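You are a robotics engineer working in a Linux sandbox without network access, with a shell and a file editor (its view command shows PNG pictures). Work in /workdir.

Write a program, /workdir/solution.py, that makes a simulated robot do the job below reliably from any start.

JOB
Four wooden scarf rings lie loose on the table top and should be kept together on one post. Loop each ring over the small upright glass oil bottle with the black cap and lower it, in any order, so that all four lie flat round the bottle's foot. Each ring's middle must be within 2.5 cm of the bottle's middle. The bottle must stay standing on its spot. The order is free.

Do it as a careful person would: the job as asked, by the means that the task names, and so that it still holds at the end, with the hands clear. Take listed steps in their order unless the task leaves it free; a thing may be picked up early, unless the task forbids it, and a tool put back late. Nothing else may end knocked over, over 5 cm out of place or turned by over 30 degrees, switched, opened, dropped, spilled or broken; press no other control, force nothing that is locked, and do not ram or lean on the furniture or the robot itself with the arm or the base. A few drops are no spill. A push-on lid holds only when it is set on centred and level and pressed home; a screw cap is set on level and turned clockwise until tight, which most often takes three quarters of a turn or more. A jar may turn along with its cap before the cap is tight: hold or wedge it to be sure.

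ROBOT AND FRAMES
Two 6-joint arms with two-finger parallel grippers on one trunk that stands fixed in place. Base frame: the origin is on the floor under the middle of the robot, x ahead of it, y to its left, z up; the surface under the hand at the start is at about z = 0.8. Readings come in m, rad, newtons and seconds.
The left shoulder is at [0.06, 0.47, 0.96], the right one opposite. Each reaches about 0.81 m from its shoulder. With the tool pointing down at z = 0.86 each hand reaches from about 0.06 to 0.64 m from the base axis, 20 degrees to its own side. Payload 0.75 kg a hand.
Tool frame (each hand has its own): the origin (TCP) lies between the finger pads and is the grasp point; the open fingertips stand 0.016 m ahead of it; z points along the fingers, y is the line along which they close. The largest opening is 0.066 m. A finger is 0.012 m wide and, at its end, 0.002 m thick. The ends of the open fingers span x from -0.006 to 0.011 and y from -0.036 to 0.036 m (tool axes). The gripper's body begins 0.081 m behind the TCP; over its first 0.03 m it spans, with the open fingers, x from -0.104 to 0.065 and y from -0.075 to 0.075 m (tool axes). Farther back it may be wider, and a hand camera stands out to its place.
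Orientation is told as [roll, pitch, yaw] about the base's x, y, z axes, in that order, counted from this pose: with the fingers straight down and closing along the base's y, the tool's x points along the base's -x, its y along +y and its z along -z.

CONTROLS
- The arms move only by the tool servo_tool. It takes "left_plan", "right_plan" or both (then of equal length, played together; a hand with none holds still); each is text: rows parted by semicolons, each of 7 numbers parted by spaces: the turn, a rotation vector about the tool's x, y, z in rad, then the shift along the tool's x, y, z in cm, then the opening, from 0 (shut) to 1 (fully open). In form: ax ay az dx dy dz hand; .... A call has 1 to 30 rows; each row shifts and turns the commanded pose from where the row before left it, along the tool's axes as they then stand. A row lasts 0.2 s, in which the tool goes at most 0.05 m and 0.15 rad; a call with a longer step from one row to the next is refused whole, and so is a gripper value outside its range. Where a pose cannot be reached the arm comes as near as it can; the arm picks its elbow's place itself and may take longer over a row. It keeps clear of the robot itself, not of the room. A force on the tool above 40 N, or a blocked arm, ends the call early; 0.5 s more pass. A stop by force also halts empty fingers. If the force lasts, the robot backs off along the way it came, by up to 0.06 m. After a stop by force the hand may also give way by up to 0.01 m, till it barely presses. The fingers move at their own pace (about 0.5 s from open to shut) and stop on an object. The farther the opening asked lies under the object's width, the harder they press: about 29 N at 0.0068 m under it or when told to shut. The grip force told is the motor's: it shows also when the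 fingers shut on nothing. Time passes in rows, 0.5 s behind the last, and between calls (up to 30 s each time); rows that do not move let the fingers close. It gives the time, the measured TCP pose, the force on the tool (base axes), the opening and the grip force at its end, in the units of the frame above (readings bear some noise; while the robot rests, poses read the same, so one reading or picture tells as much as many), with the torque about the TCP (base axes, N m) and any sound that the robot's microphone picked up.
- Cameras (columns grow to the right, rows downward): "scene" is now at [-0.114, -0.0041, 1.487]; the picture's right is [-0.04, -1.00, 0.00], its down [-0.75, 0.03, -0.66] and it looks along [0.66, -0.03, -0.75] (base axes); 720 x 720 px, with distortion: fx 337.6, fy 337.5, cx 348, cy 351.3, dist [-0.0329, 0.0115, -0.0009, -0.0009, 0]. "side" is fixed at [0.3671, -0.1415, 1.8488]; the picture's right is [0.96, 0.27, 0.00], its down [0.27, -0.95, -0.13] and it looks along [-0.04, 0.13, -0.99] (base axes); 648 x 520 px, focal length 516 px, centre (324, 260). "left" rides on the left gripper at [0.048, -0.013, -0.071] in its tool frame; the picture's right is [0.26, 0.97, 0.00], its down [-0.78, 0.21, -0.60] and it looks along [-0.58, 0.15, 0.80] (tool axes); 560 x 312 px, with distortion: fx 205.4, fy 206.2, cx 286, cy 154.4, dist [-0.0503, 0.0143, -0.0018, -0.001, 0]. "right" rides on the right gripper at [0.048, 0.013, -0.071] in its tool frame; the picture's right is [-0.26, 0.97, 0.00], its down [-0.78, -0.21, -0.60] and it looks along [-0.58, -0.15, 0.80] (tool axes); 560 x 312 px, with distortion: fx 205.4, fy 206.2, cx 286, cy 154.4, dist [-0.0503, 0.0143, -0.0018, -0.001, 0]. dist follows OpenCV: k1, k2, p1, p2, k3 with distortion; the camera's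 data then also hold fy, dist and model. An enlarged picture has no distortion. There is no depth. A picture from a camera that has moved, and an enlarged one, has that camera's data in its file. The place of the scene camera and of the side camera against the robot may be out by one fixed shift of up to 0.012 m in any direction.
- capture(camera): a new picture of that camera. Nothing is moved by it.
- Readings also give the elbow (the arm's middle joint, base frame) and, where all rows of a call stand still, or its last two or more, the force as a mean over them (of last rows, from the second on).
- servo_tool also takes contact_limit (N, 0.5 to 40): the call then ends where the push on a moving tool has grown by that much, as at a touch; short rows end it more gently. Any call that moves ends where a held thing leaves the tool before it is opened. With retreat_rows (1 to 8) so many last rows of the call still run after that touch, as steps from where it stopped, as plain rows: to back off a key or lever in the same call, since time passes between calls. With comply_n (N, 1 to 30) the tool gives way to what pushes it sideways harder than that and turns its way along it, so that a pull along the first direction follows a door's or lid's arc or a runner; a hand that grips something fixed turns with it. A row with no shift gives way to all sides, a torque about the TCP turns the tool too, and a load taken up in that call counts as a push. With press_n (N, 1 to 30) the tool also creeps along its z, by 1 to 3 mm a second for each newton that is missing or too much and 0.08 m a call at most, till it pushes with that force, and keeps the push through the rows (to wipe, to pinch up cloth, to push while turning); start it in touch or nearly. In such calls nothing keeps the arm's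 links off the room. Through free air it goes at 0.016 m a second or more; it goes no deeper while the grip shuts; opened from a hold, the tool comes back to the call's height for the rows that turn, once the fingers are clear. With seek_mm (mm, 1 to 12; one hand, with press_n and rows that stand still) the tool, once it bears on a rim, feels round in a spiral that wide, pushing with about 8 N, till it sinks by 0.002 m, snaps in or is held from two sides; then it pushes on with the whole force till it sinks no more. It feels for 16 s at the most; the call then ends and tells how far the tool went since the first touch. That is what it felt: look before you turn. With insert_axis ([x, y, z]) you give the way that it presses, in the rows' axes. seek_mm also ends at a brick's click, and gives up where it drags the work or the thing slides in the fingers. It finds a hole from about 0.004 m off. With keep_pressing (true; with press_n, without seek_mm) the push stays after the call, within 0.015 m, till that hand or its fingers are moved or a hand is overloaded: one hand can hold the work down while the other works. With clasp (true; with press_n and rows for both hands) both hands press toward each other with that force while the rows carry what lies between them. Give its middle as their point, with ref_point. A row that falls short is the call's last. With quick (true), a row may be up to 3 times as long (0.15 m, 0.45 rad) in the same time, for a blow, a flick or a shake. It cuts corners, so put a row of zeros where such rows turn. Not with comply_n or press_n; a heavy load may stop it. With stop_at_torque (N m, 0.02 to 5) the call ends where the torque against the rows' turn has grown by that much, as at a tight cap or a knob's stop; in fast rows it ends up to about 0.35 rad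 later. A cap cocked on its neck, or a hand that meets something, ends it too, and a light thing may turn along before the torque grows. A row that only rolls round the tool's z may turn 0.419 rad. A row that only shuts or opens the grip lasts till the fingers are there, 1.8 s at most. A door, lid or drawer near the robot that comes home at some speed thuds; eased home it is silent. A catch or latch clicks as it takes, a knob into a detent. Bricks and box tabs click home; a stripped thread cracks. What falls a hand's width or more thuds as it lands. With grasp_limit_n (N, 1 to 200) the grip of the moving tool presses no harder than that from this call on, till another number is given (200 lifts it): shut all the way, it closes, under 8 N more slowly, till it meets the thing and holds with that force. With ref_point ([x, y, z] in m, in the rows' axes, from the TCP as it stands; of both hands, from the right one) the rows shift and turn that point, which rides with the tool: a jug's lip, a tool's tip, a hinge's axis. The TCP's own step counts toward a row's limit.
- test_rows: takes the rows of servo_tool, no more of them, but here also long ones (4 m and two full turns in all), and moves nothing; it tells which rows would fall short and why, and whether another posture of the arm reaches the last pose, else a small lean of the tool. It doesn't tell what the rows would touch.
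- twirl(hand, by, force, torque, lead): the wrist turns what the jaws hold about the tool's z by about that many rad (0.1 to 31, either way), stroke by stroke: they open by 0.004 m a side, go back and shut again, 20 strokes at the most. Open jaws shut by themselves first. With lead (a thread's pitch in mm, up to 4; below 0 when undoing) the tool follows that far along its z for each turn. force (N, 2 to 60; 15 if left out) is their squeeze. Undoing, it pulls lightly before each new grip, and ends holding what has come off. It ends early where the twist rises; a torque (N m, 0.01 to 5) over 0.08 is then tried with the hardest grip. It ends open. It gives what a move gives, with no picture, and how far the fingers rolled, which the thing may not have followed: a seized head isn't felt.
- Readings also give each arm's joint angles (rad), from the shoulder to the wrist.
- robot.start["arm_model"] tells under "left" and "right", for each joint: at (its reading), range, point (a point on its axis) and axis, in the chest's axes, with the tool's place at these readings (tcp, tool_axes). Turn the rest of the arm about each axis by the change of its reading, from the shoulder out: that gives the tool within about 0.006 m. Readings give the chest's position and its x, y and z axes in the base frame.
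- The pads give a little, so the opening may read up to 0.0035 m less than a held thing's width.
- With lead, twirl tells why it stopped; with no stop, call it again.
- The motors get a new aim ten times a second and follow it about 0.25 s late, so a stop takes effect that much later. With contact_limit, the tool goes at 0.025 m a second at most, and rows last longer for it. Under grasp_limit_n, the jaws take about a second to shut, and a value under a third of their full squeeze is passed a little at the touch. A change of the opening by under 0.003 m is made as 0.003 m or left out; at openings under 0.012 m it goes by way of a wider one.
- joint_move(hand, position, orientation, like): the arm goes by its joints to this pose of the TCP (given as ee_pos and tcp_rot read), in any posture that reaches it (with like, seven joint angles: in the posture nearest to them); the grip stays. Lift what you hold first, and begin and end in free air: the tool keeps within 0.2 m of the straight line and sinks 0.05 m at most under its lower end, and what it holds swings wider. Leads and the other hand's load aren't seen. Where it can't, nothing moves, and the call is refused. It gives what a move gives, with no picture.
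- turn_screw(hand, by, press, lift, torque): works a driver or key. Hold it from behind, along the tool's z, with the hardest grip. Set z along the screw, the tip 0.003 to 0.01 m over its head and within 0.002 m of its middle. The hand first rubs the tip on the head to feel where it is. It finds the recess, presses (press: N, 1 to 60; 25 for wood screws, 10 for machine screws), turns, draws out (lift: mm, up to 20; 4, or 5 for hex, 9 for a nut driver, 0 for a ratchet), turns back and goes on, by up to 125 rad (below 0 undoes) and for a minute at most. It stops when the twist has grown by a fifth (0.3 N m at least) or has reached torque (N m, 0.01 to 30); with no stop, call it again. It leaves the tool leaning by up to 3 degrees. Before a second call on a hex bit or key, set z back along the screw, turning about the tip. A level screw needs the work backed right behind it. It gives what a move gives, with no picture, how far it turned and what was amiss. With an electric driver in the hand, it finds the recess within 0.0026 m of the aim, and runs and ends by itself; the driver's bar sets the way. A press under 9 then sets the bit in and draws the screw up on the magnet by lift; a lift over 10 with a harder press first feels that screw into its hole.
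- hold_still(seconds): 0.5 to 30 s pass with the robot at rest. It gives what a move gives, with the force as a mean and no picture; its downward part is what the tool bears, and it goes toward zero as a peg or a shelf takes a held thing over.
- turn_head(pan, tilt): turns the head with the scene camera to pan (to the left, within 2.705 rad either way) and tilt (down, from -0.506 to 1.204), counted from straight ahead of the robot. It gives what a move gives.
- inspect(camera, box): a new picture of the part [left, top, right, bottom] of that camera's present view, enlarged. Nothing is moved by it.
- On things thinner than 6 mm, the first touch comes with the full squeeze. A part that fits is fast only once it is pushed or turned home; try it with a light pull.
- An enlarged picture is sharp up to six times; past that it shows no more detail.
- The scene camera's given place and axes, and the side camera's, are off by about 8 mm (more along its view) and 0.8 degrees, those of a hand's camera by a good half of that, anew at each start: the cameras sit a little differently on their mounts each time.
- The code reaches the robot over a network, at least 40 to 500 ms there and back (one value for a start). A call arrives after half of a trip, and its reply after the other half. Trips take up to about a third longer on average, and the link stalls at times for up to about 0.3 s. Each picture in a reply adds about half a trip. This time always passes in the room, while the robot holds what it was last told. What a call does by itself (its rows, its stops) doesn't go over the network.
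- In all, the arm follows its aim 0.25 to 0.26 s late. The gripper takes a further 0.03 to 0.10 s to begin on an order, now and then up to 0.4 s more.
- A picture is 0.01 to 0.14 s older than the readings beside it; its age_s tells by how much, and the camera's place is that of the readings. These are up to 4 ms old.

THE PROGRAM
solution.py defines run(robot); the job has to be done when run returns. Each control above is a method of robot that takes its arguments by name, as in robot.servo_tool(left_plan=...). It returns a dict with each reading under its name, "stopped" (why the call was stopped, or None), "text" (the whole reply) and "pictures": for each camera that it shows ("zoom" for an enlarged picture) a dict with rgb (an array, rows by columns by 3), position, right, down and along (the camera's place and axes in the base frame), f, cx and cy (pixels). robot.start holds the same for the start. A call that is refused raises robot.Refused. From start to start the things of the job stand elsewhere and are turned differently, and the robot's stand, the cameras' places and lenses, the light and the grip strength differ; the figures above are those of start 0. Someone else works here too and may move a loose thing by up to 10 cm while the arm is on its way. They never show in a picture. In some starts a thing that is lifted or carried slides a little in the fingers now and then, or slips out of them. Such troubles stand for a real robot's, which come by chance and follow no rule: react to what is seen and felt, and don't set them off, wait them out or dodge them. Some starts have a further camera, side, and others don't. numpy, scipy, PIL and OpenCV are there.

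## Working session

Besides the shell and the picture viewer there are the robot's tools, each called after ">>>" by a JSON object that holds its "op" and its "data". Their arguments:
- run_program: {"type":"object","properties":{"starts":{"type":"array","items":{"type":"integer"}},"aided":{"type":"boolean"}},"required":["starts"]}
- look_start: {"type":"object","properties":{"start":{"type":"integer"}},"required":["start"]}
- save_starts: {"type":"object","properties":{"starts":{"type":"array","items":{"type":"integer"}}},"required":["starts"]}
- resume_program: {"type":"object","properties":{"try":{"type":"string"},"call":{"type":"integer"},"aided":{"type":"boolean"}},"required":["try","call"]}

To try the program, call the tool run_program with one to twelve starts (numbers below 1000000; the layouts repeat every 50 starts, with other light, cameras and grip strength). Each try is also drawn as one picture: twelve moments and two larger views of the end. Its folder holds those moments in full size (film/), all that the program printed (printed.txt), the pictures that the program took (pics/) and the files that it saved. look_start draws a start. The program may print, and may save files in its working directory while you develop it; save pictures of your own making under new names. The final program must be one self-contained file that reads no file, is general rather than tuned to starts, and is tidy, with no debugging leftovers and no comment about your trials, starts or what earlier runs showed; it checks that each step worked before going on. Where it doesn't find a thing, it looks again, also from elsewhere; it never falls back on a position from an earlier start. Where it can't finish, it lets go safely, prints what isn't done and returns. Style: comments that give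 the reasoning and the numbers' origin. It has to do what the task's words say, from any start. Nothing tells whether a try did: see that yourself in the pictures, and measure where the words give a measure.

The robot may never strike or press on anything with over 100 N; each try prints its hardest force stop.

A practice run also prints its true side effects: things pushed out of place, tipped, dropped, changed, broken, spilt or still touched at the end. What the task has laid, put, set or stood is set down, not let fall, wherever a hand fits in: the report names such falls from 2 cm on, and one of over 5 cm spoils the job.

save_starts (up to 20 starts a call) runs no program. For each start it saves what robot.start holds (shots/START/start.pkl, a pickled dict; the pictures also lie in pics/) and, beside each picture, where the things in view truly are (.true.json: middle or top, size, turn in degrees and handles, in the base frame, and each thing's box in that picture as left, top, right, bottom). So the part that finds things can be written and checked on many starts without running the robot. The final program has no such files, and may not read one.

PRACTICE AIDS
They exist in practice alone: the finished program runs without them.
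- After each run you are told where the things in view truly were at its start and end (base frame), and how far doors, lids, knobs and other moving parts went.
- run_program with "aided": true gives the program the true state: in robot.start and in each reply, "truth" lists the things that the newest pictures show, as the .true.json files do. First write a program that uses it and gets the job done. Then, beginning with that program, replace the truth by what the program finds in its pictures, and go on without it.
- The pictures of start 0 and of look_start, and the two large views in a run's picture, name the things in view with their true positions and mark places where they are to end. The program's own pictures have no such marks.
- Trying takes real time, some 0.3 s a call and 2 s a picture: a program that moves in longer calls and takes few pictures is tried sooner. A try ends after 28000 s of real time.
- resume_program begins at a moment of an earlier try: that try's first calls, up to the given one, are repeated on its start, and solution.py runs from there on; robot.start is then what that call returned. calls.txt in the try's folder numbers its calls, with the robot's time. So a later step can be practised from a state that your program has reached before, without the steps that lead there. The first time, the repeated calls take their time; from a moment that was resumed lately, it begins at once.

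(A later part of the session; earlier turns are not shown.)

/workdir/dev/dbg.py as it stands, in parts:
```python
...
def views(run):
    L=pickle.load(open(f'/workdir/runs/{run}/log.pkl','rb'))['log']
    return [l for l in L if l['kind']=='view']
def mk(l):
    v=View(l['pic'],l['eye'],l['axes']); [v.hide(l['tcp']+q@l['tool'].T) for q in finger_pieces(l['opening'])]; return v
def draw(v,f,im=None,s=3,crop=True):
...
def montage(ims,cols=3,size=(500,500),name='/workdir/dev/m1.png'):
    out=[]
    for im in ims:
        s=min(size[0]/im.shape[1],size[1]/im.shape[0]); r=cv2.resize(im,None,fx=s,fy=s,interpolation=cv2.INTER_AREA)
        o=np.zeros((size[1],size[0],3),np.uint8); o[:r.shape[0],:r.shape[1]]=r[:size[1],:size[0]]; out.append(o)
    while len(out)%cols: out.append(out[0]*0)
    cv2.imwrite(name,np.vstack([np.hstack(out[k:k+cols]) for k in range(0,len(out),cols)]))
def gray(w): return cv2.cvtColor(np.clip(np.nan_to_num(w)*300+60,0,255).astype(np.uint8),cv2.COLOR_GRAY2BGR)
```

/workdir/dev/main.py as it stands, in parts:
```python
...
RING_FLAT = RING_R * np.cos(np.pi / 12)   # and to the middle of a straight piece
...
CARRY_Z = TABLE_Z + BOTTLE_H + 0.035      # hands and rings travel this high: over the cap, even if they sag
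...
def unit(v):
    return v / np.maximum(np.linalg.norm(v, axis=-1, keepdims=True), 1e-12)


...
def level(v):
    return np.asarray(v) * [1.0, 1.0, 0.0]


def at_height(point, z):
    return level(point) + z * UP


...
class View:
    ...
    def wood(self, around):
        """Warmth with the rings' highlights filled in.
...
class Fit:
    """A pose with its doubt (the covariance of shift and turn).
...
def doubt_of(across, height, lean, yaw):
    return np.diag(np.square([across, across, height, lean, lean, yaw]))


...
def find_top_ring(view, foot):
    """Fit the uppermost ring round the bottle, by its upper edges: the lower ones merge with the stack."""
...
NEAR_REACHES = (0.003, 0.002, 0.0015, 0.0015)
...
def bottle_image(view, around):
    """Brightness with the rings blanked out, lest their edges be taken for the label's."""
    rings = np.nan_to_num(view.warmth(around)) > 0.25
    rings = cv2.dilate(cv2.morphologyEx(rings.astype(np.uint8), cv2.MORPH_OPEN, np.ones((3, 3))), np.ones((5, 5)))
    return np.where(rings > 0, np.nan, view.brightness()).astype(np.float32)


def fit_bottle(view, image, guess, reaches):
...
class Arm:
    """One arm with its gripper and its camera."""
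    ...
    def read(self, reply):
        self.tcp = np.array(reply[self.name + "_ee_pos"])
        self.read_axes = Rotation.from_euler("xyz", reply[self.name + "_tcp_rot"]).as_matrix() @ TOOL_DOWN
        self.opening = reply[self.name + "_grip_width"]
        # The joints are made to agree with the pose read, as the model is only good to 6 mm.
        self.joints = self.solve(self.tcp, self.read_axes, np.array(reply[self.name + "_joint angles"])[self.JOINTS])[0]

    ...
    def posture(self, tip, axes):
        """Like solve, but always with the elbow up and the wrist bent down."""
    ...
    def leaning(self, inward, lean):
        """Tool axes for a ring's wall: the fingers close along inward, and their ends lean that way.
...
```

```bash
cd /workdir; cat runs/021_start52/printed.txt; grep -nE "==|survey|top|INJECT|afresh|END|rings" runs/021_start52/full.txt | cut -c1-260; cat dev/views.py dev/dbg.py
```

```text
INJECTED lift [([0.47, 0.246, 0.803], 0), ([0.456, -0.101, 0.803], 0), ([0.247, -0.006, 0.803], 0), ([0.342, 0.218, 0.803], 0), ([0.475, 0.02, 0.84], 0)]
Starting afresh: the ring slipped out of the fingers
INJECTED onto [([0.47, 0.246, 0.803], 0), ([0.456, -0.101, 0.803], 0), ([0.434, -0.122, 0.808], 10), ([0.342, 0.218, 0.803], 0), ([0.475, 0.02, 0.84], 0)]
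Starting afresh: the ring slipped out of the fingers
Starting afresh: the ring slipped out of the fingers
INJECTED lean [([0.476, 0.019, 0.803], 0), ([0.445, -0.019, 0.811], 16), ([0.424, -0.034, 0.811], 16), ([0.476, 0.02, 0.81], 0), ([0.476, 0.019, 0.84], 0)]
Starting afresh: the ring slipped out of the fingers
INJECTED cap [([0.476, 0.019, 0.803], 0), ([0.478, 0.015, 0.824], 10), ([0.477, 0.027, 0.818], 1), ([0.476, 0.02, 0.81], 0), ([0.477, 0.021, 0.84], 0)]
Starting afresh: the ring slipped out of the fingers
END [([0.476, 0.019, 0.803], 0), ([0.478, 0.015, 0.824], 10), ([0.477, 0.027, 0.818], 1), ([0.476, 0.02, 0.81], 0)]
Not done: only 2 rings are seen round the bottle, and no other on the table.
4:  rings [ 0.2367 -0.0188  0.8035] t1 m0.88 s1.00; [0.3291 0.203  0.8034] t1 m0.82 s1.00; [ 0.4451 -0.1147  0.8034] t2 m0.60 s1.00; [0.4584 0.2335 0.8034] t2 m0.65 s1.00; [ 0.598  -0.509   0.8035] t0 m0.00 s1.00; [ 0.682  -0.509   0.8035] t0 m0.00 s1.00; [ 0.
5:  rings [ 0.4457 -0.1136  0.8036] t0 m0.95 s1.00
6:  rings [0.459  0.2344 0.8036] t0 m0.96 s1.00
7:  survey [0.4666 0.0079 0.8003] [[0.237, -0.019, 0.803], [0.329, 0.203, 0.803], [0.446, -0.114, 0.804], [0.459, 0.234, 0.804]] stacked 0 [0. 0. 0.] 0.0
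14:  top [ 2.2 -4.8 11.7] 0.7 0.19 0.75
22:  top [-0.9 -0.8 24. ] 0.6 0.18 0.65
24: == ring [0.34  0.215 0.803] left True -45
27:  rings [0.3416 0.2123 0.8075] t2 m0.98 s1.00; [0.3762 0.1695 0.8032] t0 m0.10 s0.85
43:INJECTED lift [([0.47, 0.246, 0.803], 0), ([0.456, -0.101, 0.803], 0), ([0.247, -0.006, 0.803], 0), ([0.342, 0.218, 0.803], 0), ([0.475, 0.02, 0.84], 0)]
44:Starting afresh: the ring slipped out of the fingers
47:  rings [ 0.2472 -0.0063  0.8035] t1 m0.88 s1.00; [0.3419 0.2184 0.8034] t1 m0.88 s1.00; [ 0.4556 -0.1022  0.8034] t2 m0.67 s1.00; [0.469  0.2459 0.8034] t2 m0.66 s1.00; [ 0.609  -0.497   0.8035] t0 m0.00 s1.00; [ 0.693  -0.496   0.8035] t0 m0.00 s1.00; [ 0
48:  rings [ 0.4562 -0.1012  0.8036] t0 m0.95 s1.00
49:  rings [0.4696 0.2468 0.8035] t0 m0.96 s1.00
50:  survey [0.4771 0.0203 0.8003] [[0.247, -0.006, 0.803], [0.342, 0.218, 0.803], [0.456, -0.101, 0.804], [0.47, 0.247, 0.804]] stacked 0 [0. 0. 0.] 0.0
51: == ring [ 0.247 -0.006  0.803] right True 75
54:  rings [ 0.2475 -0.0064  0.8033] t1 m0.93 s1.00; [ 0.283  -0.0464  0.8037] t0 m0.16 s0.60
76:INJECTED onto [([0.47, 0.246, 0.803], 0), ([0.456, -0.101, 0.803], 0), ([0.434, -0.122, 0.808], 10), ([0.342, 0.218, 0.803], 0), ([0.475, 0.02, 0.84], 0)]
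77:Starting afresh: the ring slipped out of the fingers
80:  rings [0.3419 0.2183 0.8034] t1 m0.86 s1.00; [0.4689 0.2459 0.8034] t1 m0.69 s1.00; [ 0.4559 -0.1028  0.8034] t2 m0.26 s1.00; [ 0.4365 -0.1232  0.8035] t3 m0.25 s1.00; [ 0.609  -0.497   0.8035] t0 m0.00 s1.00; [ 0.692  -0.496   0.8035] t0 m0.00 s1.00; [ 0
81:  rings [0.4696 0.2468 0.8035] t0 m0.96 s1.00
82:  rings [ 0.4561 -0.1012  0.8036] t0 m0.76 s1.00
83:  rings [ 0.4377 -0.1234  0.8039] t8 m0.81 s1.00
84:  survey [0.4772 0.0203 0.8002] [[0.342, 0.218, 0.803], [0.47, 0.247, 0.804], [0.456, -0.101, 0.804], [0.438, -0.123, 0.804]] stacked 0 [0. 0. 0.] 0.0
85: == ring [0.47  0.247 0.804] left True -15
88:  rings [0.4655 0.2435 0.8054] t2 m0.93 s1.00; [0.5174 0.2281 0.8048] t0 m0.12 s0.81
131:  top [-0.8  1.1  3.7] 0.5 0.95 0.77
134:  rings [0.3418 0.2183 0.8034] t1 m0.80 s1.00; [ 0.4559 -0.1032  0.8034] t1 m0.30 s1.00; [0.4766 0.0179 0.8035] t1 m0.30 s1.00; [ 0.4369 -0.1236  0.8035] t3 m0.22 s1.00; [ 0.609  -0.497   0.8035] t0 m0.00 s1.00; [ 0.5302 -0.4999  0.8035] t0 m0.00 s1.00; [ 
135:  rings [ 0.4561 -0.1012  0.8036] t0 m0.77 s1.00
136:  rings [ 0.4376 -0.1235  0.8039] t8 m0.80 s1.00
137:  survey [0.4779 0.0195 0.8002] [[0.342, 0.218, 0.803], [0.456, -0.101, 0.804], [0.438, -0.124, 0.804]] stacked 1 [-0.8  1.1  0. ] 0.6
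138: == ring [ 0.438 -0.124  0.804] right True 45
141:  rings [ 0.4324 -0.1229  0.8079] t4 m0.85 s1.00; [ 0.454  -0.1013  0.8022] t2 m0.82 s0.85
154:    143.7 right to [ 0.4102 -0.1381  0.9195] err [ -1.4  -1.3 -77.6] [-0.3 -0.1 -0.4] q [ 0.79  0.36  1.85 -0.18  0.56  1.76] F [0.7, 1.1, 0.6] w 0.0 stopped in row 3 (right hand): the held thing left the tool; the commanded pose is now the
155:Starting afresh: the ring slipped out of the fingers
159:  rings [0.3418 0.2183 0.8034] t1 m0.87 s1.00; [ 0.4582 -0.1015  0.8035] t2 m0.24 s1.00; [0.4765 0.018  0.8035] t1 m0.28 s1.00; [ 0.4413 -0.1179  0.8035] t2 m0.10 s1.00; [ 0.608  -0.497   0.8035] t0 m0.00 s1.00; [ 0.5295 -0.5009  0.8035] t0 m0.00 s1.00; [ 
160:  rings [ 0.4577 -0.0995  0.8037] t1 m0.72 s1.00
161:  survey [0.4779 0.0195 0.8002] [[0.342, 0.218, 0.803], [0.458, -0.1, 0.804]] stacked 1 [-0.8  1.1  0. ] 0.6
162: == ring [0.342 0.218 0.803] left True -105
165:  rings [0.3448 0.2143 0.8082] t1 m0.98 s1.00; [0.3066 0.176  0.8054] t0 m0.14 s0.67
208:  top [-1.8  1.9 11.8] 1.6 0.95 0.77
211:  rings [0.4787 0.0182 0.8035] t1 m0.32 s1.00; [ 0.4578 -0.1011  0.8034] t2 m0.23 s1.00; [ 0.4413 -0.118   0.8035] t2 m0.14 s1.00; [ 0.608  -0.497   0.8035] t0 m0.00 s1.00; [ 0.692  -0.496   0.8035] t0 m0.00 s1.00; [ 0.529  -0.499   0.8035] t0 m0.00 s1.00;
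212:  rings [ 0.4577 -0.0995  0.8036] t1 m0.73 s1.00
213:  survey [0.4778 0.0195 0.8003] [[0.458, -0.1, 0.804]] stacked 2 [-1.8  1.9  0. ] 1.5
214: == ring [ 0.458 -0.1    0.804] right True 45
217:  rings [ 0.4243 -0.1238  0.8079] t2 m0.87 s1.00; [ 0.4424 -0.1061  0.7992] t5 m0.82 s1.00
239:INJECTED lean [([0.476, 0.019, 0.803], 0), ([0.445, -0.019, 0.811], 16), ([0.424, -0.034, 0.811], 16), ([0.476, 0.02, 0.81], 0), ([0.476, 0.019, 0.84], 0)]
240:Starting afresh: the ring slipped out of the fingers
243:  rings [0.4795 0.0186 0.8035] t1 m0.27 s1.00; [ 0.4269 -0.034   0.8035] t1 m0.12 s1.00; [ 0.4542 -0.0197  0.8035] t0 m0.06 s1.00; [ 0.609  -0.497   0.8035] t0 m0.00 s1.00; [ 0.693  -0.496   0.8035] t0 m0.00 s1.00; [ 0.5307 -0.5008  0.8035] t0 m0.00 s1.00;
244:  rings [ 0.4322 -0.0405  0.8035] t1 m0.32 s1.00; [0.4846 0.0127 0.8035] t2 m0.28 s1.00; [ 0.4594 -0.0267  0.8035] t0 m0.08 s1.00; [ 0.5165 -0.508   0.8036] t0 m0.03 s1.00; [ 0.7258 -0.5071  0.8035] t0 m0.02 s1.00; [ 0.5361 -0.5091  0.8035] t0 m0.08 s1.00;
245:  rings [ 0.4358 -0.0404  0.8038] t12 m0.67 s1.00
246:  survey [0.4779 0.0195 0.8003] [[0.436, -0.04, 0.804]] stacked 2 [-1.8  1.9  0. ] 1.5
247: == ring [ 0.436 -0.04   0.804] right True 45
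250:  rings [ 0.4235 -0.0324  0.811 ] t5 m0.88 s0.81; [ 0.4429 -0.0179  0.815 ] t5 m0.77 s0.77
299:  top [-2.7 -2.1 19.8] 5.9 0.85 0.69
302:  rings [ 0.4456 -0.0246  0.8035] t1 m0.27 s1.00; [0.4824 0.0191 0.8035] t0 m0.21 s1.00; [ 0.61   -0.497   0.8035] t0 m0.00 s1.00; [ 0.691  -0.496   0.8035] t0 m0.00 s1.00; [ 0.5293 -0.4992  0.8035] t0 m0.00 s1.00; [ 0.504  -0.497   0.8035] t0 m0.00 s1.00;
303:  rings [ 0.4472 -0.0217  0.8036] t11 m0.63 s1.00
304:  survey [0.4794 0.0216 0.8003] [[0.447, -0.022, 0.804]] stacked 3 [-2.7 -2.1  0. ] 6.0
305: == ring [ 0.447 -0.022  0.804] left True -15
308:  rings [ 0.4378 -0.0222  0.8146] t4 m0.77 s1.00; [0.4709 0.0171 0.8244] t4 m0.53 s0.73
329:INJECTED cap [([0.476, 0.019, 0.803], 0), ([0.478, 0.015, 0.824], 10), ([0.477, 0.027, 0.818], 1), ([0.476, 0.02, 0.81], 0), ([0.477, 0.021, 0.84], 0)]
330:Starting afresh: the ring slipped out of the fingers
334:  rings [0.4779 0.0192 0.8035] t0 m0.00 s1.00; [0.4938 0.0236 0.8035] t0 m0.04 s1.00; [ 0.61   -0.497   0.8035] t0 m0.00 s1.00; [ 0.692  -0.496   0.8035] t0 m0.00 s1.00; [ 0.5293 -0.4992  0.8035] t0 m0.00 s1.00; [ 0.505  -0.497   0.8035] t0 m0.00 s1.00; [ 
335:  rings [0.4835 0.0125 0.8035] t0 m0.00 s1.00; [0.5027 0.0117 0.8035] t0 m0.03 s1.00; [ 0.5156 -0.5091  0.8036] t0 m0.02 s1.00; [ 0.7288 -0.5065  0.8035] t0 m0.04 s1.00; [ 0.5358 -0.5091  0.8035] t0 m0.08 s1.00; [ 0.6567 -0.5047  0.8035] t0 m0.00 s1.00; [ 
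336:  rings [0.4764 0.0269 0.8035] t0 m0.00 s1.00; [0.4975 0.0299 0.8035] t0 m0.04 s1.00; [ 0.602  -0.488   0.8035] t0 m0.00 s1.00; [ 0.685  -0.488   0.8035] t0 m0.00 s1.00; [ 0.719  -0.487   0.8035] t0 m0.00 s1.00; [ 0.495  -0.49    0.8035] t0 m0.00 s1.00; [ 
339:  rings [0.4761 0.0238 0.8056] t4 m0.46 s0.75; [0.4854 0.008  0.8049] t3 m0.35 s0.60; [0.4443 0.0424 0.8029] t0 m0.10 s0.88; [0.5261 0.0441 0.8038] t0 m0.13 s1.00; [0.4976 0.0583 0.8035] t0 m0.06 s1.00; [0.4632 0.0556 0.8032] t0 m0.10 s1.00
343:  rings [0.4886 0.017  0.8036] t0 m0.80 s0.12; [ 0.622  -0.496   0.8035] t0 m0.00 s0.85; [ 0.643  -0.525   0.8035] t0 m0.00 s0.83; [ 0.5012 -0.0352  0.8034] t0 m0.06 s1.00; [ 0.503  -0.494   0.8035] t0 m0.00 s0.88; [ 0.5205 -0.0255  0.8036] t0 m0.06 s0.90;
345:  survey [0.4795 0.0215 0.8002] [] stacked 3 [-2.7 -2.1  0. ] 6.0
349:  top [-0.3 -5.6 23.8] 9.7 0.76 0.69
354:  top [ 2.1 -2.3 10.2] 17.4 0.68 0.67
356:END [([0.476, 0.019, 0.803], 0), ([0.478, 0.015, 0.824], 10), ([0.477, 0.027, 0.818], 1), ([0.476, 0.02, 0.81], 0)]
357:Not done: only 2 rings are seen round the bottle, and no other on the table.
import pickle,sys,cv2,numpy as np
L=pickle.load(open(sys.argv[1]+'/log.pkl','rb'))['log']
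P=[l for l in L if l['kind']=='view']
sel=eval(sys.argv[2]) if len(sys.argv)>2 else range(len(P))
ims=[]
for i in sel:
    if i>=len(P): break
    l=P[i]; im=l['pic']['rgb'][...,::-1].copy()
    if im.shape[:2]!=(312,560):
        o=np.zeros((312,560,3),np.uint8); s=min(312/im.shape[0],560/im.shape[1]); r=cv2.resize(im,None,fx=s,fy=s,interpolation=cv2.INTER_AREA); o[:r.shape[0],:r.shape[1]]=r; im=o
    cv2.putText(im,f"{i} {l['h']} {l['clock']}",(5,20),0,0.6,(0,255,255),2); ims.append(im)
while len(ims)%3: ims.append(ims[0]*0)
cv2.imwrite('dev/m1.png',np.vstack([np.hstack(ims[k:k+3]) for k in range(0,len(ims),3)]))
print(len(P))
import pickle,sys,cv2,numpy as np
exec(open('/workdir/dev/main.py').read())
np.set_printoptions(suppress=True,linewidth=200)
_fp=fit_pose
def fit_pose(measure,guess,reaches):
    last=[]
    def m(*a):
        r=measure(*a); last[:]=r; return r
    f=_fp(m,guess,reaches); f.debug=last; return f
def views(run):
    L=pickle.load(open(f'/workdir/runs/{run}/log.pkl','rb'))['log']
    return [l for l in L if l['kind']=='view']
def mk(l):
    v=View(l['pic'],l['eye'],l['axes']); [v.hide(l['tcp']+q@l['tool'].T) for q in finger_pieces(l['opening'])]; return v
def draw(v,f,im=None,s=3,crop=True):
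    im=v.rgb[...,::-1].astype(np.uint8).copy() if im is None else im
    im=cv2.resize(im,None,fx=s,fy=s,interpolation=cv2.INTER_CUBIC)
    p,n,o,w,iv=f.debug
    P=(v.project(p)+0.5)*s; Q=(v.project(p+n*o[:,None])+0.5)*s
    for a,b,ww,i,oo in zip(P,Q,w,iv,o):
        if i:
            cv2.circle(im,tuple(a.astype(int)),2,(255,0,0),-1)
            cv2.circle(im,tuple(b.astype(int)),3,(0,0,255) if ww<=0.3 else (0,255,0) if abs(oo)<0.0006 else (0,255,255),-1)
    if crop:
        lo=np.maximum(P.min(0)-40,0).astype(int); hi=(P.max(0)+40).astype(int); im=im[lo[1]:hi[1],lo[0]:hi[0]]
    return im
def montage(ims,cols=3,size=(500,500),name='/workdir/dev/m1.png'):
    out=[]
    for im in ims:
        s=min(size[0]/im.shape[1],size[1]/im.shape[0]); r=cv2.resize(im,None,fx=s,fy=s,interpolation=cv2.INTER_AREA)
        o=np.zeros((size[1],size[0],3),np.uint8); o[:r.shape[0],:r.shape[1]]=r[:size[1],:size[0]]; out.append(o)
    while len(out)%cols: out.append(out[0]*0)
    cv2.imwrite(name,np.vstack([np.hstack(out[k:k+cols]) for k in range(0,len(out),cols)]))
def gray(w): return cv2.cvtColor(np.clip(np.nan_to_num(w)*300+60,0,255).astype(np.uint8),cv2.COLOR_GRAY2BGR)
```

```bash
cd /workdir; sed -n 375,407p runs/021_start39/full.txt | cut -c1-200; sed -n 310,322p runs/021_start39/full.txt | cut -c1-330; sed -n 344,356p runs/021_start52/full.txt | cut -c1-200; cat dev/g6.py | head -50
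```

```text
  grip 0.012 0.012 [ 0.1 -0.3  1.4] [3.0, 3.4, 5.8]
    373.8 right to [0.4514 0.0398 0.847 ] err [-0.4 -0.2  2.3] [ 0.2 -0.1 -0. ] q [ 0.91  0.86  0.93 -0.02  0.96  1.55] F [13.3, 18.6, -4.3] w 0.012 
    375.6 right to [0.451  0.0396 0.918 ] err [ 0.1 -0.5 -1.5] [-0.1  0.1 -0.1] q [ 0.91  0.81  0.78 -0.02  1.15  1.54] F [-2.6, -2.2, -9.5] w 0.012 
    377.5 right to [0.4373 0.0022 0.925 ] err [ 0.2  0.1 -0.6] [ 0.1 -0.1  0.2] q [ 0.89  0.63  1.09 -0.01  1.02  1.51] F [17.7, 24.4, 2.6] w 0.012 
    view 70
  bottle [0.4759 0.0691 0.7997] 0.88 0.89 ring off 
  top [ 2.9 -1.8 17.6] 3.5 0.67 0.71
    381.6 right to [ 0.38 -0.47  1.03] err [ 0.3 -0.4 -2.9] [ 1.2  0.2 -0.1] q [-0.01 -0.31  1.98 -0.01  1.21  1.53] F [0.8, 1.1, -10.1] w 0.0179 
  found [0.478  0.0724 0.8002] 0.91 0.89 [0.5 0.2 0. ]
  rings [0.4927 0.0707 0.8035] t0 m0.10 s1.00; [ 0.604  -0.442   0.8035] t0 m0.00 s1.00; [ 0.521  -0.442   0.8035] t0 m0.00 s1.00; [ 0.645  -0.441   0.8035] t0 m0.00 s1.00; [ 0.722  -0.443   0.8035] t
  rings [0.494  0.065  0.8036] t0 m0.12 s1.00; [ 0.5952 -0.4447  0.8035] t0 m0.00 s1.00; [ 0.675  -0.443   0.8035] t0 m0.00 s1.00; [ 0.713  -0.442   0.8035] t0 m0.00 s1.00; [ 0.516  -0.445   0.8035] t
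  rings [0.4917 0.0771 0.8035] t0 m0.11 s1.00; [ 0.688  -0.441   0.8035] t0 m0.00 s1.00; [ 0.524  -0.441   0.8035] t0 m0.00 s1.00; [ 0.734  -0.441   0.8035] t0 m0.00 s1.00; [0.5076 0.1306 0.8035] t0 m
    391.4 left to [0.3  0.15 1.08] err [-0.3 -0.5 -6.3] [1.2 0.3 0. ] q [ 0.98 -0.11  1.65 -0.11  1.25  1.98] F [-6.5, 11.3, -7.2] w 0.0179 
    view 71
  rings [0.4777 0.0737 0.8111] t3 m0.35 s1.00; [0.5016 0.1242 0.8032] t0 m0.08 s1.00; [0.4649 0.1257 0.8044] t0 m0.10 s1.00; [0.5218 0.1126 0.8035] t0 m0.10 s1.00; [0.4999 0.0215 0.8042] t0 m0.14 s0.7
    395.4 left to [0.38 0.47 1.03] err [ 1.2 -0.2 -3.3] [-1.3  0.1 -0.1] q [-0.05 -0.27  1.94  0.06  1.26  1.52] F [-9.6, -1.5, -4.6] w 0.0179 
    398.9 right to [ 0.3  -0.15  1.08] err [-1.2  0.4 -3.1] [-1.  -0.2  0.1] q [ 1.02 -0.11  1.64 -0.19  1.28  1.97] F [-6.3, -12.9, -9.9] w 0.0179 
    view 72
  rings [ 0.644  -0.446   0.8035] t0 m0.00 s0.90; [ 0.6902 -0.4956  0.8044] t0 m0.00 s0.81; [ 0.664  -0.469   0.8035] t0 m0.00 s0.88; [ 0.704  -0.52    0.8035] t0 m0.00 s0.85; [ 0.561  -0.534   0.8035
    403.0 right to [ 0.38 -0.47  1.03] err [ 0.   0.2 -1.8] [ 0.9  0.4 -0.1] q [-0.01 -0.31  1.97 -0.01  1.21  1.54] F [-12.1, 1.5, -5.8] w 0.0179 
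  survey [0.478  0.0724 0.8002] [] stacked 3 [ 2.9 -1.8  0. ] 3.5
    406.3 left to [0.4311 0.1362 0.925 ] err [ 2.7  1.6 -7.1] [ 1.3 -0.1  0.3] q [0.69 0.28 1.68 0.08 0.79 1.47] F [-9.7, 8.4, -0.6] w 0.0179 
    view 73
  bottle [0.4787 0.0752 0.8029] 0.96 0.91 ring off 
  top [ 1.4  0.5 20. ] 4.8 0.72 0.6
    409.8 left to [0.38 0.47 1.03] err [-0.5  0.7 -2.7] [-1.3  0.2 -0.1] q [-0.05 -0.28  1.94  0.06  1.26  1.52] F [0.0, -1.3, -8.5] w 0.0179 
    413.9 right to [0.4371 0.0021 0.925 ] err [-0.2 -0.2 -7.8] [-1.1  0.2  0.1] q [ 0.89  0.65  1.08 -0.02  1.04  1.52] F [-15.0, -18.7, -3.8] w 0.0179 
    view 74
  bottle [0.4762 0.0695 0.8001] 0.88 0.91 ring off 
  top [ 4.6 -1.2 13.8] 5.9 0.73 0.67
    418.1 right to [ 0.38 -0.47  1.03] err [-0.5 -2.1 -0.8] [0.8 0.1 0.1] q [-0.01 -0.31  1.97 -0.01  1.22  1.52] F [3.0, 1.7, -9.9] w 0.0179 
END [([0.476, 0.07, 0.803], 0), ([0.475, 0.07, 0.824], 0), ([0.479, 0.068, 0.817], 0), ([0.474, 0.071, 0.81], 0)]
Not done: only 2 rings are seen round the bottle, and no other on the table.
  grip 0.0 0.0059 [ 0.4 -0.   0.1] [1.6, 1.1, 5.6]
    311.8 right to [ 0.2977 -0.0356  0.923 ] err [-0.9 -0.8 -1.2] [ 0.1 -0.1  0.1] q [1.02 0.35 1.54 0.11 1.02 1.16] F [0.0, -1.4, -10.3] w 0.0059 
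    view 57
  held 0.0059 [-0.8 25.7  8.2] [-0.9 -0.7 -0.4] [ 1.   0.8 -2.6] 1.0 0.44
    314.9 right to [0.4596 0.0481 0.9234] err [-0.9  2.4 -0.7] [0.  0.3 0.2] q [ 0.91  0.92  0.56 -0.01  1.27  1.54] F [-21.7, -28.6, -6.7] w 0.0059 
    view 58
  held 0.0059 [-0.8 25.6  8.1] [ 0.  -0.1 -0.1] [-1.   0.3 -0.8] 0.99 0.44
  bottle [0.4771 0.0688 0.7979] 0.69 0.61 ring off [ -1.6   2.4 127.6]
    317.1 right to [0.4592 0.0469 0.8937] err [ 1.1 -0.7  2.3] [-0.2 -0.1 -0.1] q [ 0.91  0.89  0.71 -0.02  1.15  1.54] F [-3.8, -4.8, -2.0] w 0.0059 stopped in row 6 (right hand): the force on the tool passed its limit at 40 N (the reading
    view 59
  held 0.0059 [-0.8 25.7  7.8] [ 0.   0.  -0.3] [-0.2 -0.7 -0.7] 0.94 0.44
  bottle [0.4764 0.0686 0.7987] 0.67 0.53 ring off [  0.8  -1.8 100.5]
Starting afresh: the hand met something over the stack
    318.0 right to [ 0.3799 -0.4701  1.03  ] err [ 0.6 -2.7 -5.8] [ 1.2  0.  -0. ] q [-0.04 -0.32  2.    0.02  1.18  1.48] F [-11.1, 1.6, -5.0] w 0.018 
  survey [0.4795 0.0215 0.8002] [] stacked 3 [-2.7 -2.1  0. ] 6.0
    321.6 left to [0.434  0.0839 0.925 ] err [ 4.3  3.  -3.6] [1.1 0.1 0.3] q [0.75 0.38 1.52 0.1  0.82 1.41] F [-12.7, 12.7, -0.7] w 0.018 
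    view 66
  bottle [0.4787 0.0213 0.8062] 0.95 0.8 ring off 
  top [-0.3 -5.6 23.8] 9.7 0.76 0.69
    325.3 left to [0.3801 0.4699 1.03  ] err [-1.4 -0.1 -1.5] [-1.  -0.1  0. ] q [-0.07 -0.3   1.96  0.09  1.24  1.47] F [2.7, -1.8, -6.6] w 0.018 
    329.1 right to [ 0.4344 -0.0441  0.925 ] err [ 0.9  1.  -7.8] [-1.5  0.6 -0.2] q [ 0.84  0.51  1.33 -0.01  0.92  1.5 ] F [-13.7, -17.3, -3.4] w 0.018 
    view 67
  bottle [0.4772 0.0209 0.8011] 0.86 0.84 ring off 
  top [ 2.1 -2.3 10.2] 17.4 0.68 0.67
    332.9 right to [ 0.3799 -0.4701  1.03  ] err [ 2.3 -4.2 -3. ] [1.3 0.1 0.3] q [-0.04 -0.31  1.98  0.03  1.2   1.46] F [-0.2, 2.2, -10.0] w 0.018 
END [([0.476, 0.019, 0.803], 0), ([0.478, 0.015, 0.824], 10), ([0.477, 0.027, 0.818], 1), ([0.476, 0.02, 0.81], 0)]
exec(open('/workdir/dev/dbg.py').read())
import glob,os,re
from multiprocessing import Pool
def one(run):
    V=views(run); out=[]; i=None; rng=np.random.default_rng(1)
    for l in open(f'/workdir/runs/{run}/full.txt'):
        if l.startswith('    view'): i=int(l.split()[1])
        if l.startswith('  bottle'):
            n=[float(x) for x in re.findall(r'-?\d+\.\d*',l)]
            foot=np.array(n[:3]); held=len(n)>5; c=V[i]
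            v=View(c['pic'],c['eye'],c['axes']); v.hidden=c['hidden'].copy()
            h=(c['tcp']+c['tool']@TIP)[2]-foot[2]
            for d in (0,0.008,0.008,0.015,0.015,0.03,0.06):
                p=foot+d*heading(rng.uniform(0,7)); im=bottle_image(v,p); g=Fit(p,np.eye(3),doubt_of(.0025,.0025,.012,.012))
                f=fit_bottle(v,im,g,NEAR_REACHES)
                if f.match<0.7: f=max(f,fit_bottle(v,im,g,WIDE_REACHES),key=Fit.merit)
                z=min(h,0.08); err=gap(f.origin+z*f.axes[:,2],foot)
                P,N,O,W,IV=f.debug; on=(W>0.3)*np.exp(-(O/0.0008)**2); core=np.arange(len(on))<18+12+10+14
                out.append((d,held,h,err,f.match,f.seen,on[core].sum()/max(IV[core].sum(),1),IV[core].mean()))
    return out
runs=[os.path.basename(d) for d in sorted(glob.glob('/workdir/runs/01[6-9]*')+glob.glob('/workdir/runs/02*'))]
A=np.array(sum(Pool(2).map(one,runs),[])); np.save('/workdir/dev/g6.npy',A)
for name,sel in (('examine',A[:,1]==0),('carry',(A[:,1]==1)&(A[:,2]>0.105)),('cap',(A[:,1]==1)&(A[:,2]<0.105)&(A[:,2]>0.08)),('low',(A[:,1]==1)&(A[:,2]<0.08))):
    t=A[sel&(A[:,0]==0)]; w=A[sel&(A[:,3]>0.005)&(A[:,5]>0.25)]
    print(name,len(t),len(w),'all: true',np.percentile(t[:,4],[0,5,25]).round(2),'wrong',np.percentile(w[:,4],[75,95,99,100]).round(2),'| core: true',np.percentile(t[:,6],[0,5,25]).round(2),'wrong',np.percentile(w[:,6],[75,95,99,100]).round(2),'seen',np.percentile(t[:,7],[0,25,50]).round(2))
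```

```bash
cd /workdir; cat > dev/h1.py <<'E'
exec(open('/workdir/dev/dbg.py').read())
ims=[]
for run,idx,feet in (('021_start39',[70,73,74],[[0.4759,0.0691,0.7997],[0.4787,0.0752,0.8029],[0.4762,0.0695,0.8001]]),):
    V=views(run)
    for i,ft in zip(idx,feet):
        v=mk(V[i]); b=fit_bottle(v,bottle_image(v,np.array(ft)),Fit(np.array(ft),np.eye(3),doubt_of(.003,.003,.02,.02)),NEAR_REACHES)
        t=find_top_ring(v,b.origin); print((t.origin-b.origin)*1000,t.match,t.seen)
        ims.append(draw(v,t,s=2)); ims.append(draw(v,t,gray(v.wood(b.origin)),s=2))
montage(ims[0::2]+ims[1::2])
E
python3 dev/h1.py; grep -n "stopped\|limit" runs/021_start39/calls.txt | cut -c1-600 | head; grep -n "40 N" runs/021_start39/full.txt | cut -c1-500
```

```text
[ 2.99122216 -1.71628487 17.6309977 ] 0.6721027610249479 0.7083333333333334
[ 1.35704332  0.48069672 20.03471544] 0.7175173526856912 0.6041666666666666
[ 4.73020321 -1.08120091 13.81602089] 0.7323418349199935 0.6666666666666666
164:    156.4 right to [0.4599 0.0481 0.8906] err [ 1.5  1.3 23.2] [-0.4 -0.4 -0.2] q [ 0.91  0.92  0.6  -0.03  1.24  1.54] F [-16.4, -22.0, -6.9] w 0.0062 stopped in row 3 (right hand): the force on the tool passed its limit at 40 N (the reading
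318:    317.1 right to [0.4592 0.0469 0.8937] err [ 1.1 -0.7  2.3] [-0.2 -0.1 -0.1] q [ 0.91  0.89  0.71 -0.02  1.15  1.54] F [-3.8, -4.8, -2.0] w 0.0059 stopped in row 6 (right hand): the force on the tool passed its limit at 40 N (the reading
```

View /workdir/dev/m1.png

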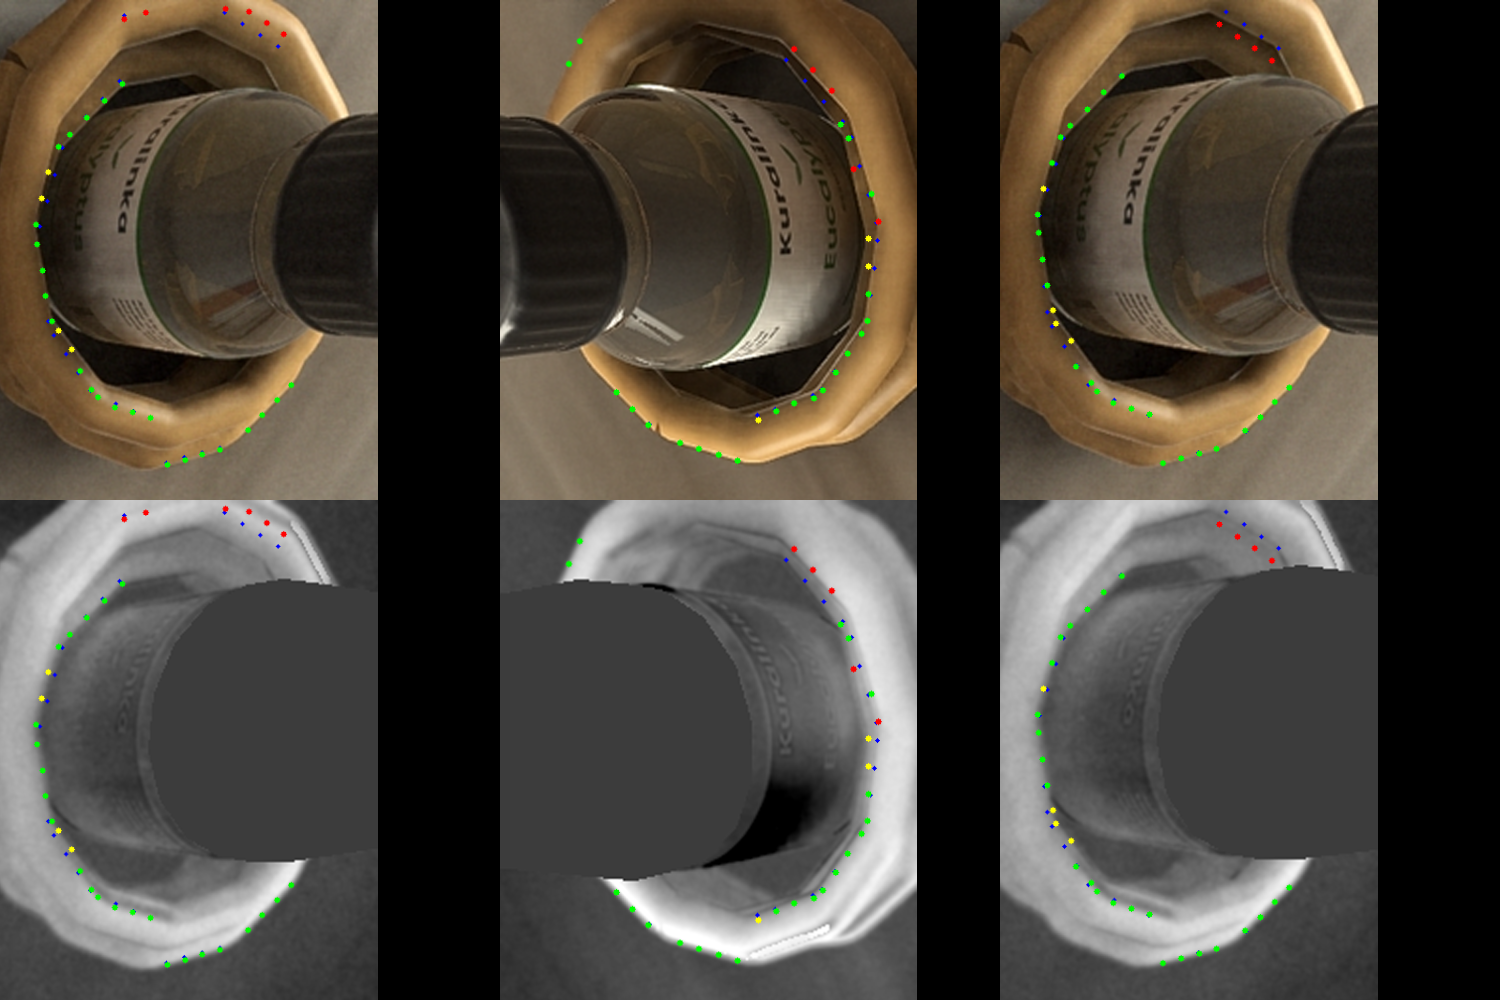

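```bash
cd /workdir; cat > dev/h2.py <<'E'
import pickle,glob,numpy as np,os
rows=[]
for d in sorted(glob.glob('runs/01[3-9]*')+glob.glob('runs/02*')):
    if not os.path.exists(d+'/log.pkl'): continue
    L=pickle.load(open(d+'/log.pkl','rb'))['log']
    for l in L:
        if l['kind']=='call' and l['name']=='servo_tool':
            h='left' if 'left_plan' in l['kw'] else 'right'
            r=l['r']; q=r[h+'_joint angles']; F=np.linalg.norm(r[h+'_wrist_force'])
            rows.append((q[3],F,r[h+'_ee_pos'][2]))
            if r['stopped'] and 'left the tool' not in r['stopped']: print(d,h,r['clock'],np.round(q,2),r[h+'_ee_pos'],r['stopped'][:420])
A=np.array(rows)
for lo,hi in ((0,.4),(.4,.5),(.5,.6),(.6,.7),(.7,.8),(.8,.9),(.9,1),(1,1.2),(1.2,1.5),(1.5,3)):
    s=A[(A[:,0]>=lo)&(A[:,0]<hi)]
    if len(s): print(lo,hi,len(s),np.percentile(s[:,1],[50,90,99,100]).round(1))
E
python3 dev/h2.py
```

```text
runs/013_start20 left 83.0 [0.77 0.11 0.   2.39 0.18 0.37 1.16] [0.2853, 0.2345, 0.8185] stopped in row 1 (left hand): the force on the tool passed its limit at 40 N (the readings are from after the stop); the commanded pose is now the measured one
runs/015_start32 left 49.1 [ 0.9  -0.03  0.    2.59 -0.01  0.31  1.74] [0.228, 0.2596, 0.8186] stopped in row 1 (left hand): the force on the tool passed its limit at 40 N (the readings are from after the stop); the commanded pose is now the measured one
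runs/021_start39 right 156.4 [ 0.91  0.92  0.    0.6  -0.02  1.24  1.54] [0.461, 0.0418, 0.9281] stopped in row 3 (right hand): the force on the tool passed its limit at 40 N (the readings are from after the stop); the commanded pose is now the measured one
runs/021_start39 right 317.1 [ 0.91  0.89  0.    0.71 -0.02  1.15  1.54] [0.46, 0.0385, 0.9102] stopped in row 6 (right hand): the force on the tool passed its limit at 40 N (the readings are from after the stop); the commanded pose is now the measured one
0 0.4 1 [20.2 20.2 20.2 20.2]
0.4 0.5 2 [19.1 27.6 29.5 29.7]
0.5 0.6 21 [31.7 36.5 38.2 38.3]
0.6 0.7 18 [33.  35.8 36.2 36.3]
0.7 0.8 47 [20.8 36.6 38.9 39.7]
0.8 0.9 100 [ 8.1 27.5 35.3 35.7]
0.9 1 115 [19.8 29.1 31.  31. ]
1 1.2 439 [ 8.1 25.9 29.1 30.5]
1.2 1.5 908 [ 9.3 22.4 24.7 25.9]
1.5 3 1985 [ 9.9 17.6 21.5 26.4]
```

```bash
cd /workdir; cat > dev/h3.py <<'E'
exec(open('/workdir/dev/dbg.py').read())
class R: start=pickle.load(open('/workdir/shots/0/start.pkl','rb'))
arms=[Arm(R,n) for n in ('left','right')]
for x in (.475,.525):
  for y in (-.03,.02,.07):
    foot=np.array([x,y,.8])
    for arm in arms:
        t=unit(level(foot-arm.shoulder)); out=[]
        for lean in (24,28,32,36):
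            ax=arm.leaning(t,np.radians(lean)); tip=foot-RING_FLAT*t
            a,ok=arm.posture(at_height(tip,CARRY_Z),ax); b,ok2=arm.posture(at_height(tip,.8),ax)
            out.append(f"{lean}: {a[2]:.2f}{'' if ok else '!'}/{b[2]:.2f} w{b[4]:.2f}")
        print(x,y,arm.name,'  '.join(out))
E
ls shots | head -3; ls shots/0; python3 dev/h3.py
```

```text
0
1
10
pics
start.pkl
0.475 -0.03 left 24: 1.00/1.16 w0.73  28: 1.12/1.26 w0.60  32: 1.22/1.34 w0.48  36: 1.31/1.42 w0.35
0.475 -0.03 right 24: 1.31/1.44 w0.60  28: 1.40/1.52 w0.48  32: 1.48/1.59 w0.36  36: 1.56/1.66 w0.24
0.475 0.02 left 24: 1.27/1.40 w0.62  28: 1.36/1.48 w0.49  32: 1.44/1.55 w0.37  36: 1.52/1.62 w0.25
0.475 0.02 right 24: 1.06/1.21 w0.71  28: 1.17/1.31 w0.58  32: 1.27/1.39 w0.46  36: 1.36/1.46 w0.33
0.475 0.07 left 24: 1.47/1.60 w0.52  28: 1.55/1.67 w0.41  32: 1.63/1.73 w0.29  36: 1.70/1.79 w0.17
0.475 0.07 right 24: 0.69/0.91 w0.86  28: 0.86/1.03 w0.71  32: 1.00/1.13 w0.58  36: 1.11/1.22 w0.45
0.525 -0.03 left 24: 0.67/0.89 w0.87  28: 0.84/1.01 w0.72  32: 0.98/1.12 w0.59  36: 1.09/1.21 w0.46
0.525 -0.03 right 24: 1.08/1.23 w0.70  28: 1.19/1.32 w0.57  32: 1.28/1.40 w0.45  36: 1.37/1.47 w0.33
0.525 0.02 left 24: 1.02/1.18 w0.72  28: 1.14/1.27 w0.60  32: 1.24/1.36 w0.47  36: 1.33/1.43 w0.35
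0.525 0.02 right 24: 0.76/0.96 w0.83  28: 0.91/1.07 w0.69  32: 1.04/1.17 w0.56  36: 1.15/1.26 w0.43
0.525 0.07 left 24: 1.26/1.39 w0.62  28: 1.35/1.47 w0.50  32: 1.44/1.55 w0.38  36: 1.52/1.61 w0.26
0.525 0.07 right 24: 0.03!/0.49 w1.06  28: 0.39/0.72 w0.87  32: 0.67/0.87 w0.71  36: 0.84/0.98 w0.57
```

```bash
cd /workdir; cat dev/g4.py; echo ------; cat dev/g7.py; nproc; free -g | head -2; du -sh runs
```

```text
exec(open('/workdir/dev/dbg.py').read())
import json,glob
from multiprocessing import Pool
wood=View.wood
class R: pass
def one(s):
    st=pickle.load(open(f'/workdir/shots/{s}/start.pkl','rb')); r=R(); r.start=st
    out=dict(s=s,rows=[],fing=[])
    for h in ('left','right'):
        a=Arm(r,h); given=View(a.lens); e,ax=(given.eye-a.tcp)@a.read_axes,a.read_axes.T@given.axes
        f=fit_fingers(View(a.lens,e,ax),a.opening); out['fing'].append((f.match,f.seen,np.linalg.norm(f.origin-e)))
        T=json.load(open(f'/workdir/shots/{s}/pics/000_{h}.true.json'))
        T=T if isinstance(T,list) else T.get('things') or T.get('truth')
        for t in T:
            if 'ring' in t['name']:
                c=np.array(t['centre']); row=[]
                for fn in (View.warmth,wood):
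                    View.wood=fn; v=a.view(a.lens)
                    rs=[q for q in find_rings(v,c,45,45,2,doubt_of(.02,.02,.08,.2)) if gap(q.origin,c)<0.045]
                    b=max(rs,key=Fit.merit) if rs else None
                    row+=[b.match,b.seen] if b else [0,0]
                out['rows'].append((h,*row))
    T=json.load(open(f'/workdir/shots/{s}/pics/000_scene.true.json')); T=T if isinstance(T,list) else T.get('things') or T.get('truth')
    true=[np.array(t['centre']) for t in T if 'ring' in t['name']]; foot=[at_height(t['centre'],0.8) for t in T if 'bottle' in t['name']][0]
    v=View(st['pictures']['scene']); out['scene']=[]; out['false']=[]
    for fn in (View.warmth,wood):
        View.wood=fn; rs=find_rings(v,AREA[0]+TUBE_R*UP,*AREA[1:],8,doubt_of(.01,.001,.05,.2))
        out['scene'].append([max([q.match for q in rs if gap(q.origin,c)<0.035],default=0) for c in true])
        out['false'].append(max([q.match for q in rs if q.seen>0.5 and all(gap(q.origin,c)>0.05 for c in true)],default=0))
    sp=bottle_spots(v,*AREA); out['rank']=next((i for i,p in enumerate(sp) if gap(p,foot)<0.035),-1)
    return out
if __name__=='__main__':
    S=sorted(int(d.split('/')[-1]) for d in glob.glob('/workdir/shots/*'))
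    O=Pool(2).map(one,S); pickle.dump(O,open('/workdir/dev/g4.pkl','wb'))
    F=np.array([f for o in O for f in o['fing']]); print('fingers',np.percentile(F[:,0],[0,2,10,50]).round(2),F[:,1].min(),F[:,2].max())
    A=np.array([r[1:] for o in O for r in o['rows']]); A=A[np.maximum(A[:,1],A[:,3])>0.8]
    print('hand rings',len(A),np.percentile(A[:,0],[0,2,10,50]).round(2),np.percentile(A[:,2],[0,2,10,50]).round(2))
    for k in (0,1):
        m=np.array([x for o in O for x in o['scene'][k]]); print('scene',k,np.percentile(m,[0,2,5,10,25,50]).round(2),(m<0.15).sum(),'false',np.sort([o['false'][k] for o in O])[-5:].round(2))
    print('rank',np.bincount([o['rank']+1 for o in O]),[(o['s'],o['rank']) for o in O if o['rank'] not in (0,1)])
    print([(o['s'],np.round(o['scene'],2).tolist()) for o in O if min(o['scene'][1])<0.15])
------
exec(open('/workdir/dev/dbg.py').read())
import glob,os,re
cases=[]
for c in pickle.load(open('/workdir/dev/topcases.pkl','rb')):
    v=View(c['pic'],c['eye'],c['axes']); v.hidden=c['hidden'].copy(); cases.append((c['name'],v,c['foot'],c['n']))
for d in sorted(glob.glob('/workdir/runs/01[6-9]*')+glob.glob('/workdir/runs/02*')):
    if not os.path.exists(d+'/log.pkl'): continue
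    V=views(os.path.basename(d)); n=0
    for l in open(d+'/full.txt'):
        if l.startswith('    view'): i=int(l.split()[1])
        if l.startswith('  grip 0.012'): n+=1
        if l.startswith('  bottle'): foot=np.array([float(x) for x in re.findall(r'-?\d+\.\d*',l)][:3])
        if l.startswith('  top'): cases.append((os.path.basename(d)+f' {i}',mk(V[i]),foot,n))
w0=View.warmth; wood=View.wood
def ev(name):
    out=[]
    for nm,v,foot,n in cases:
        h=v.hidden.copy(); f=find_top_ring(v,foot); v.hidden=h
        out.append((n,(f.origin-foot)[2]*1000-(7*n-3.5),np.degrees(tilt(f.axes)),f.match,f.seen))
    out=np.array(out); print(name,'empty max',out[out[:,0]==0,3].max().round(2))
    for n in range(1,5):
        m=out[out[:,0]==n]; print('  ',n,len(m),'dz',np.percentile(m[:,1],[0,5,50,95,100]).round(1),'bad',(abs(m[:,1])>3.5).sum(),'tilt',np.percentile(m[:,2],[50,90,100]).round(1),'match',np.percentile(m[:,3],[0,50]).round(2))
    return out
ev('warmth')
class V2(View):
    def warmth(self,a):
        View.warmth=w0; self.__class__=View; r=wood(self,a); self.__class__=V2; return r
for c in cases: c[1].__class__=V2
ev('wood')
2
               total        used        free      shared  buff/cache   available
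Mem:               3           0           1           0           2           3
5.0G	runs
```

```bash
cd /workdir; df -h /workdir | tail -1; cat > dev/h4.py <<'E'
exec(open('/workdir/dev/dbg.py').read())
import glob,os,re
cases=[]
for c in pickle.load(open('/workdir/dev/topcases.pkl','rb')):
    cases.append(dict(name=c['name'],pic=c['pic'],eye=c['eye'],axes=c['axes'],hidden=c['hidden'],foot=c['foot'],n=c['n']))
man={'021_start39':{70:4,73:4,74:4},'021_start52':{66:4,67:4}}
for d in sorted(glob.glob('/workdir/runs/01[6-9]*')+glob.glob('/workdir/runs/02*')):
    if not os.path.exists(d+'/log.pkl'): continue
    nm=os.path.basename(d); V=views(nm); n=0
    for l in open(d+'/full.txt'):
        if l.startswith('    view'): i=int(l.split()[1])
        if l.startswith('  grip 0.012') or l.startswith('INJECTED cap'): n+=1
        if l.startswith('  bottle'): foot=np.array([float(x) for x in re.findall(r'-?\d+\.\d*',l)][:3])
        if l.startswith('  top'):
            v=mk(V[i]); cases.append(dict(name=nm+f' {i}',pic=V[i]['pic'],eye=v.eye,axes=v.axes,hidden=v.hidden,foot=foot,n=n))
print(len(cases),np.bincount([c['n'] for c in cases]), [c['name'] for c in cases][:3], cases[0]['pic']['rgb'].shape,cases[-1]['pic']['rgb'].shape)
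pickle.dump(cases,open('/workdir/dev/topcases2.pkl','wb'))
print([(c['name'],c['n']) for c in cases if c['name'].startswith('021')])
E
python3 dev/h4.py
```

```text
/dev/vda        252G  7.7G   74G  10% /
263 [84 44 44 42 49] ['012_start11', '012_start11', '012_start11'] (312, 560, 3) (312, 560, 3)
[('021_start38 1', 0), ('021_start38 3', 0), ('021_start38 24', 1), ('021_start38 40', 2), ('021_start38 82', 4), ('021_start39 1', 0), ('021_start39 3', 0), ('021_start39 24', 1), ('021_start39 47', 2), ('021_start39 70', 4), ('021_start39 73', 4), ('021_start39 74', 4), ('021_start52 1', 0), ('021_start52 3', 0), ('021_start52 24', 1), ('021_start52 39', 2), ('021_start52 57', 3), ('021_start52 66', 4), ('021_start52 67', 4)]
```

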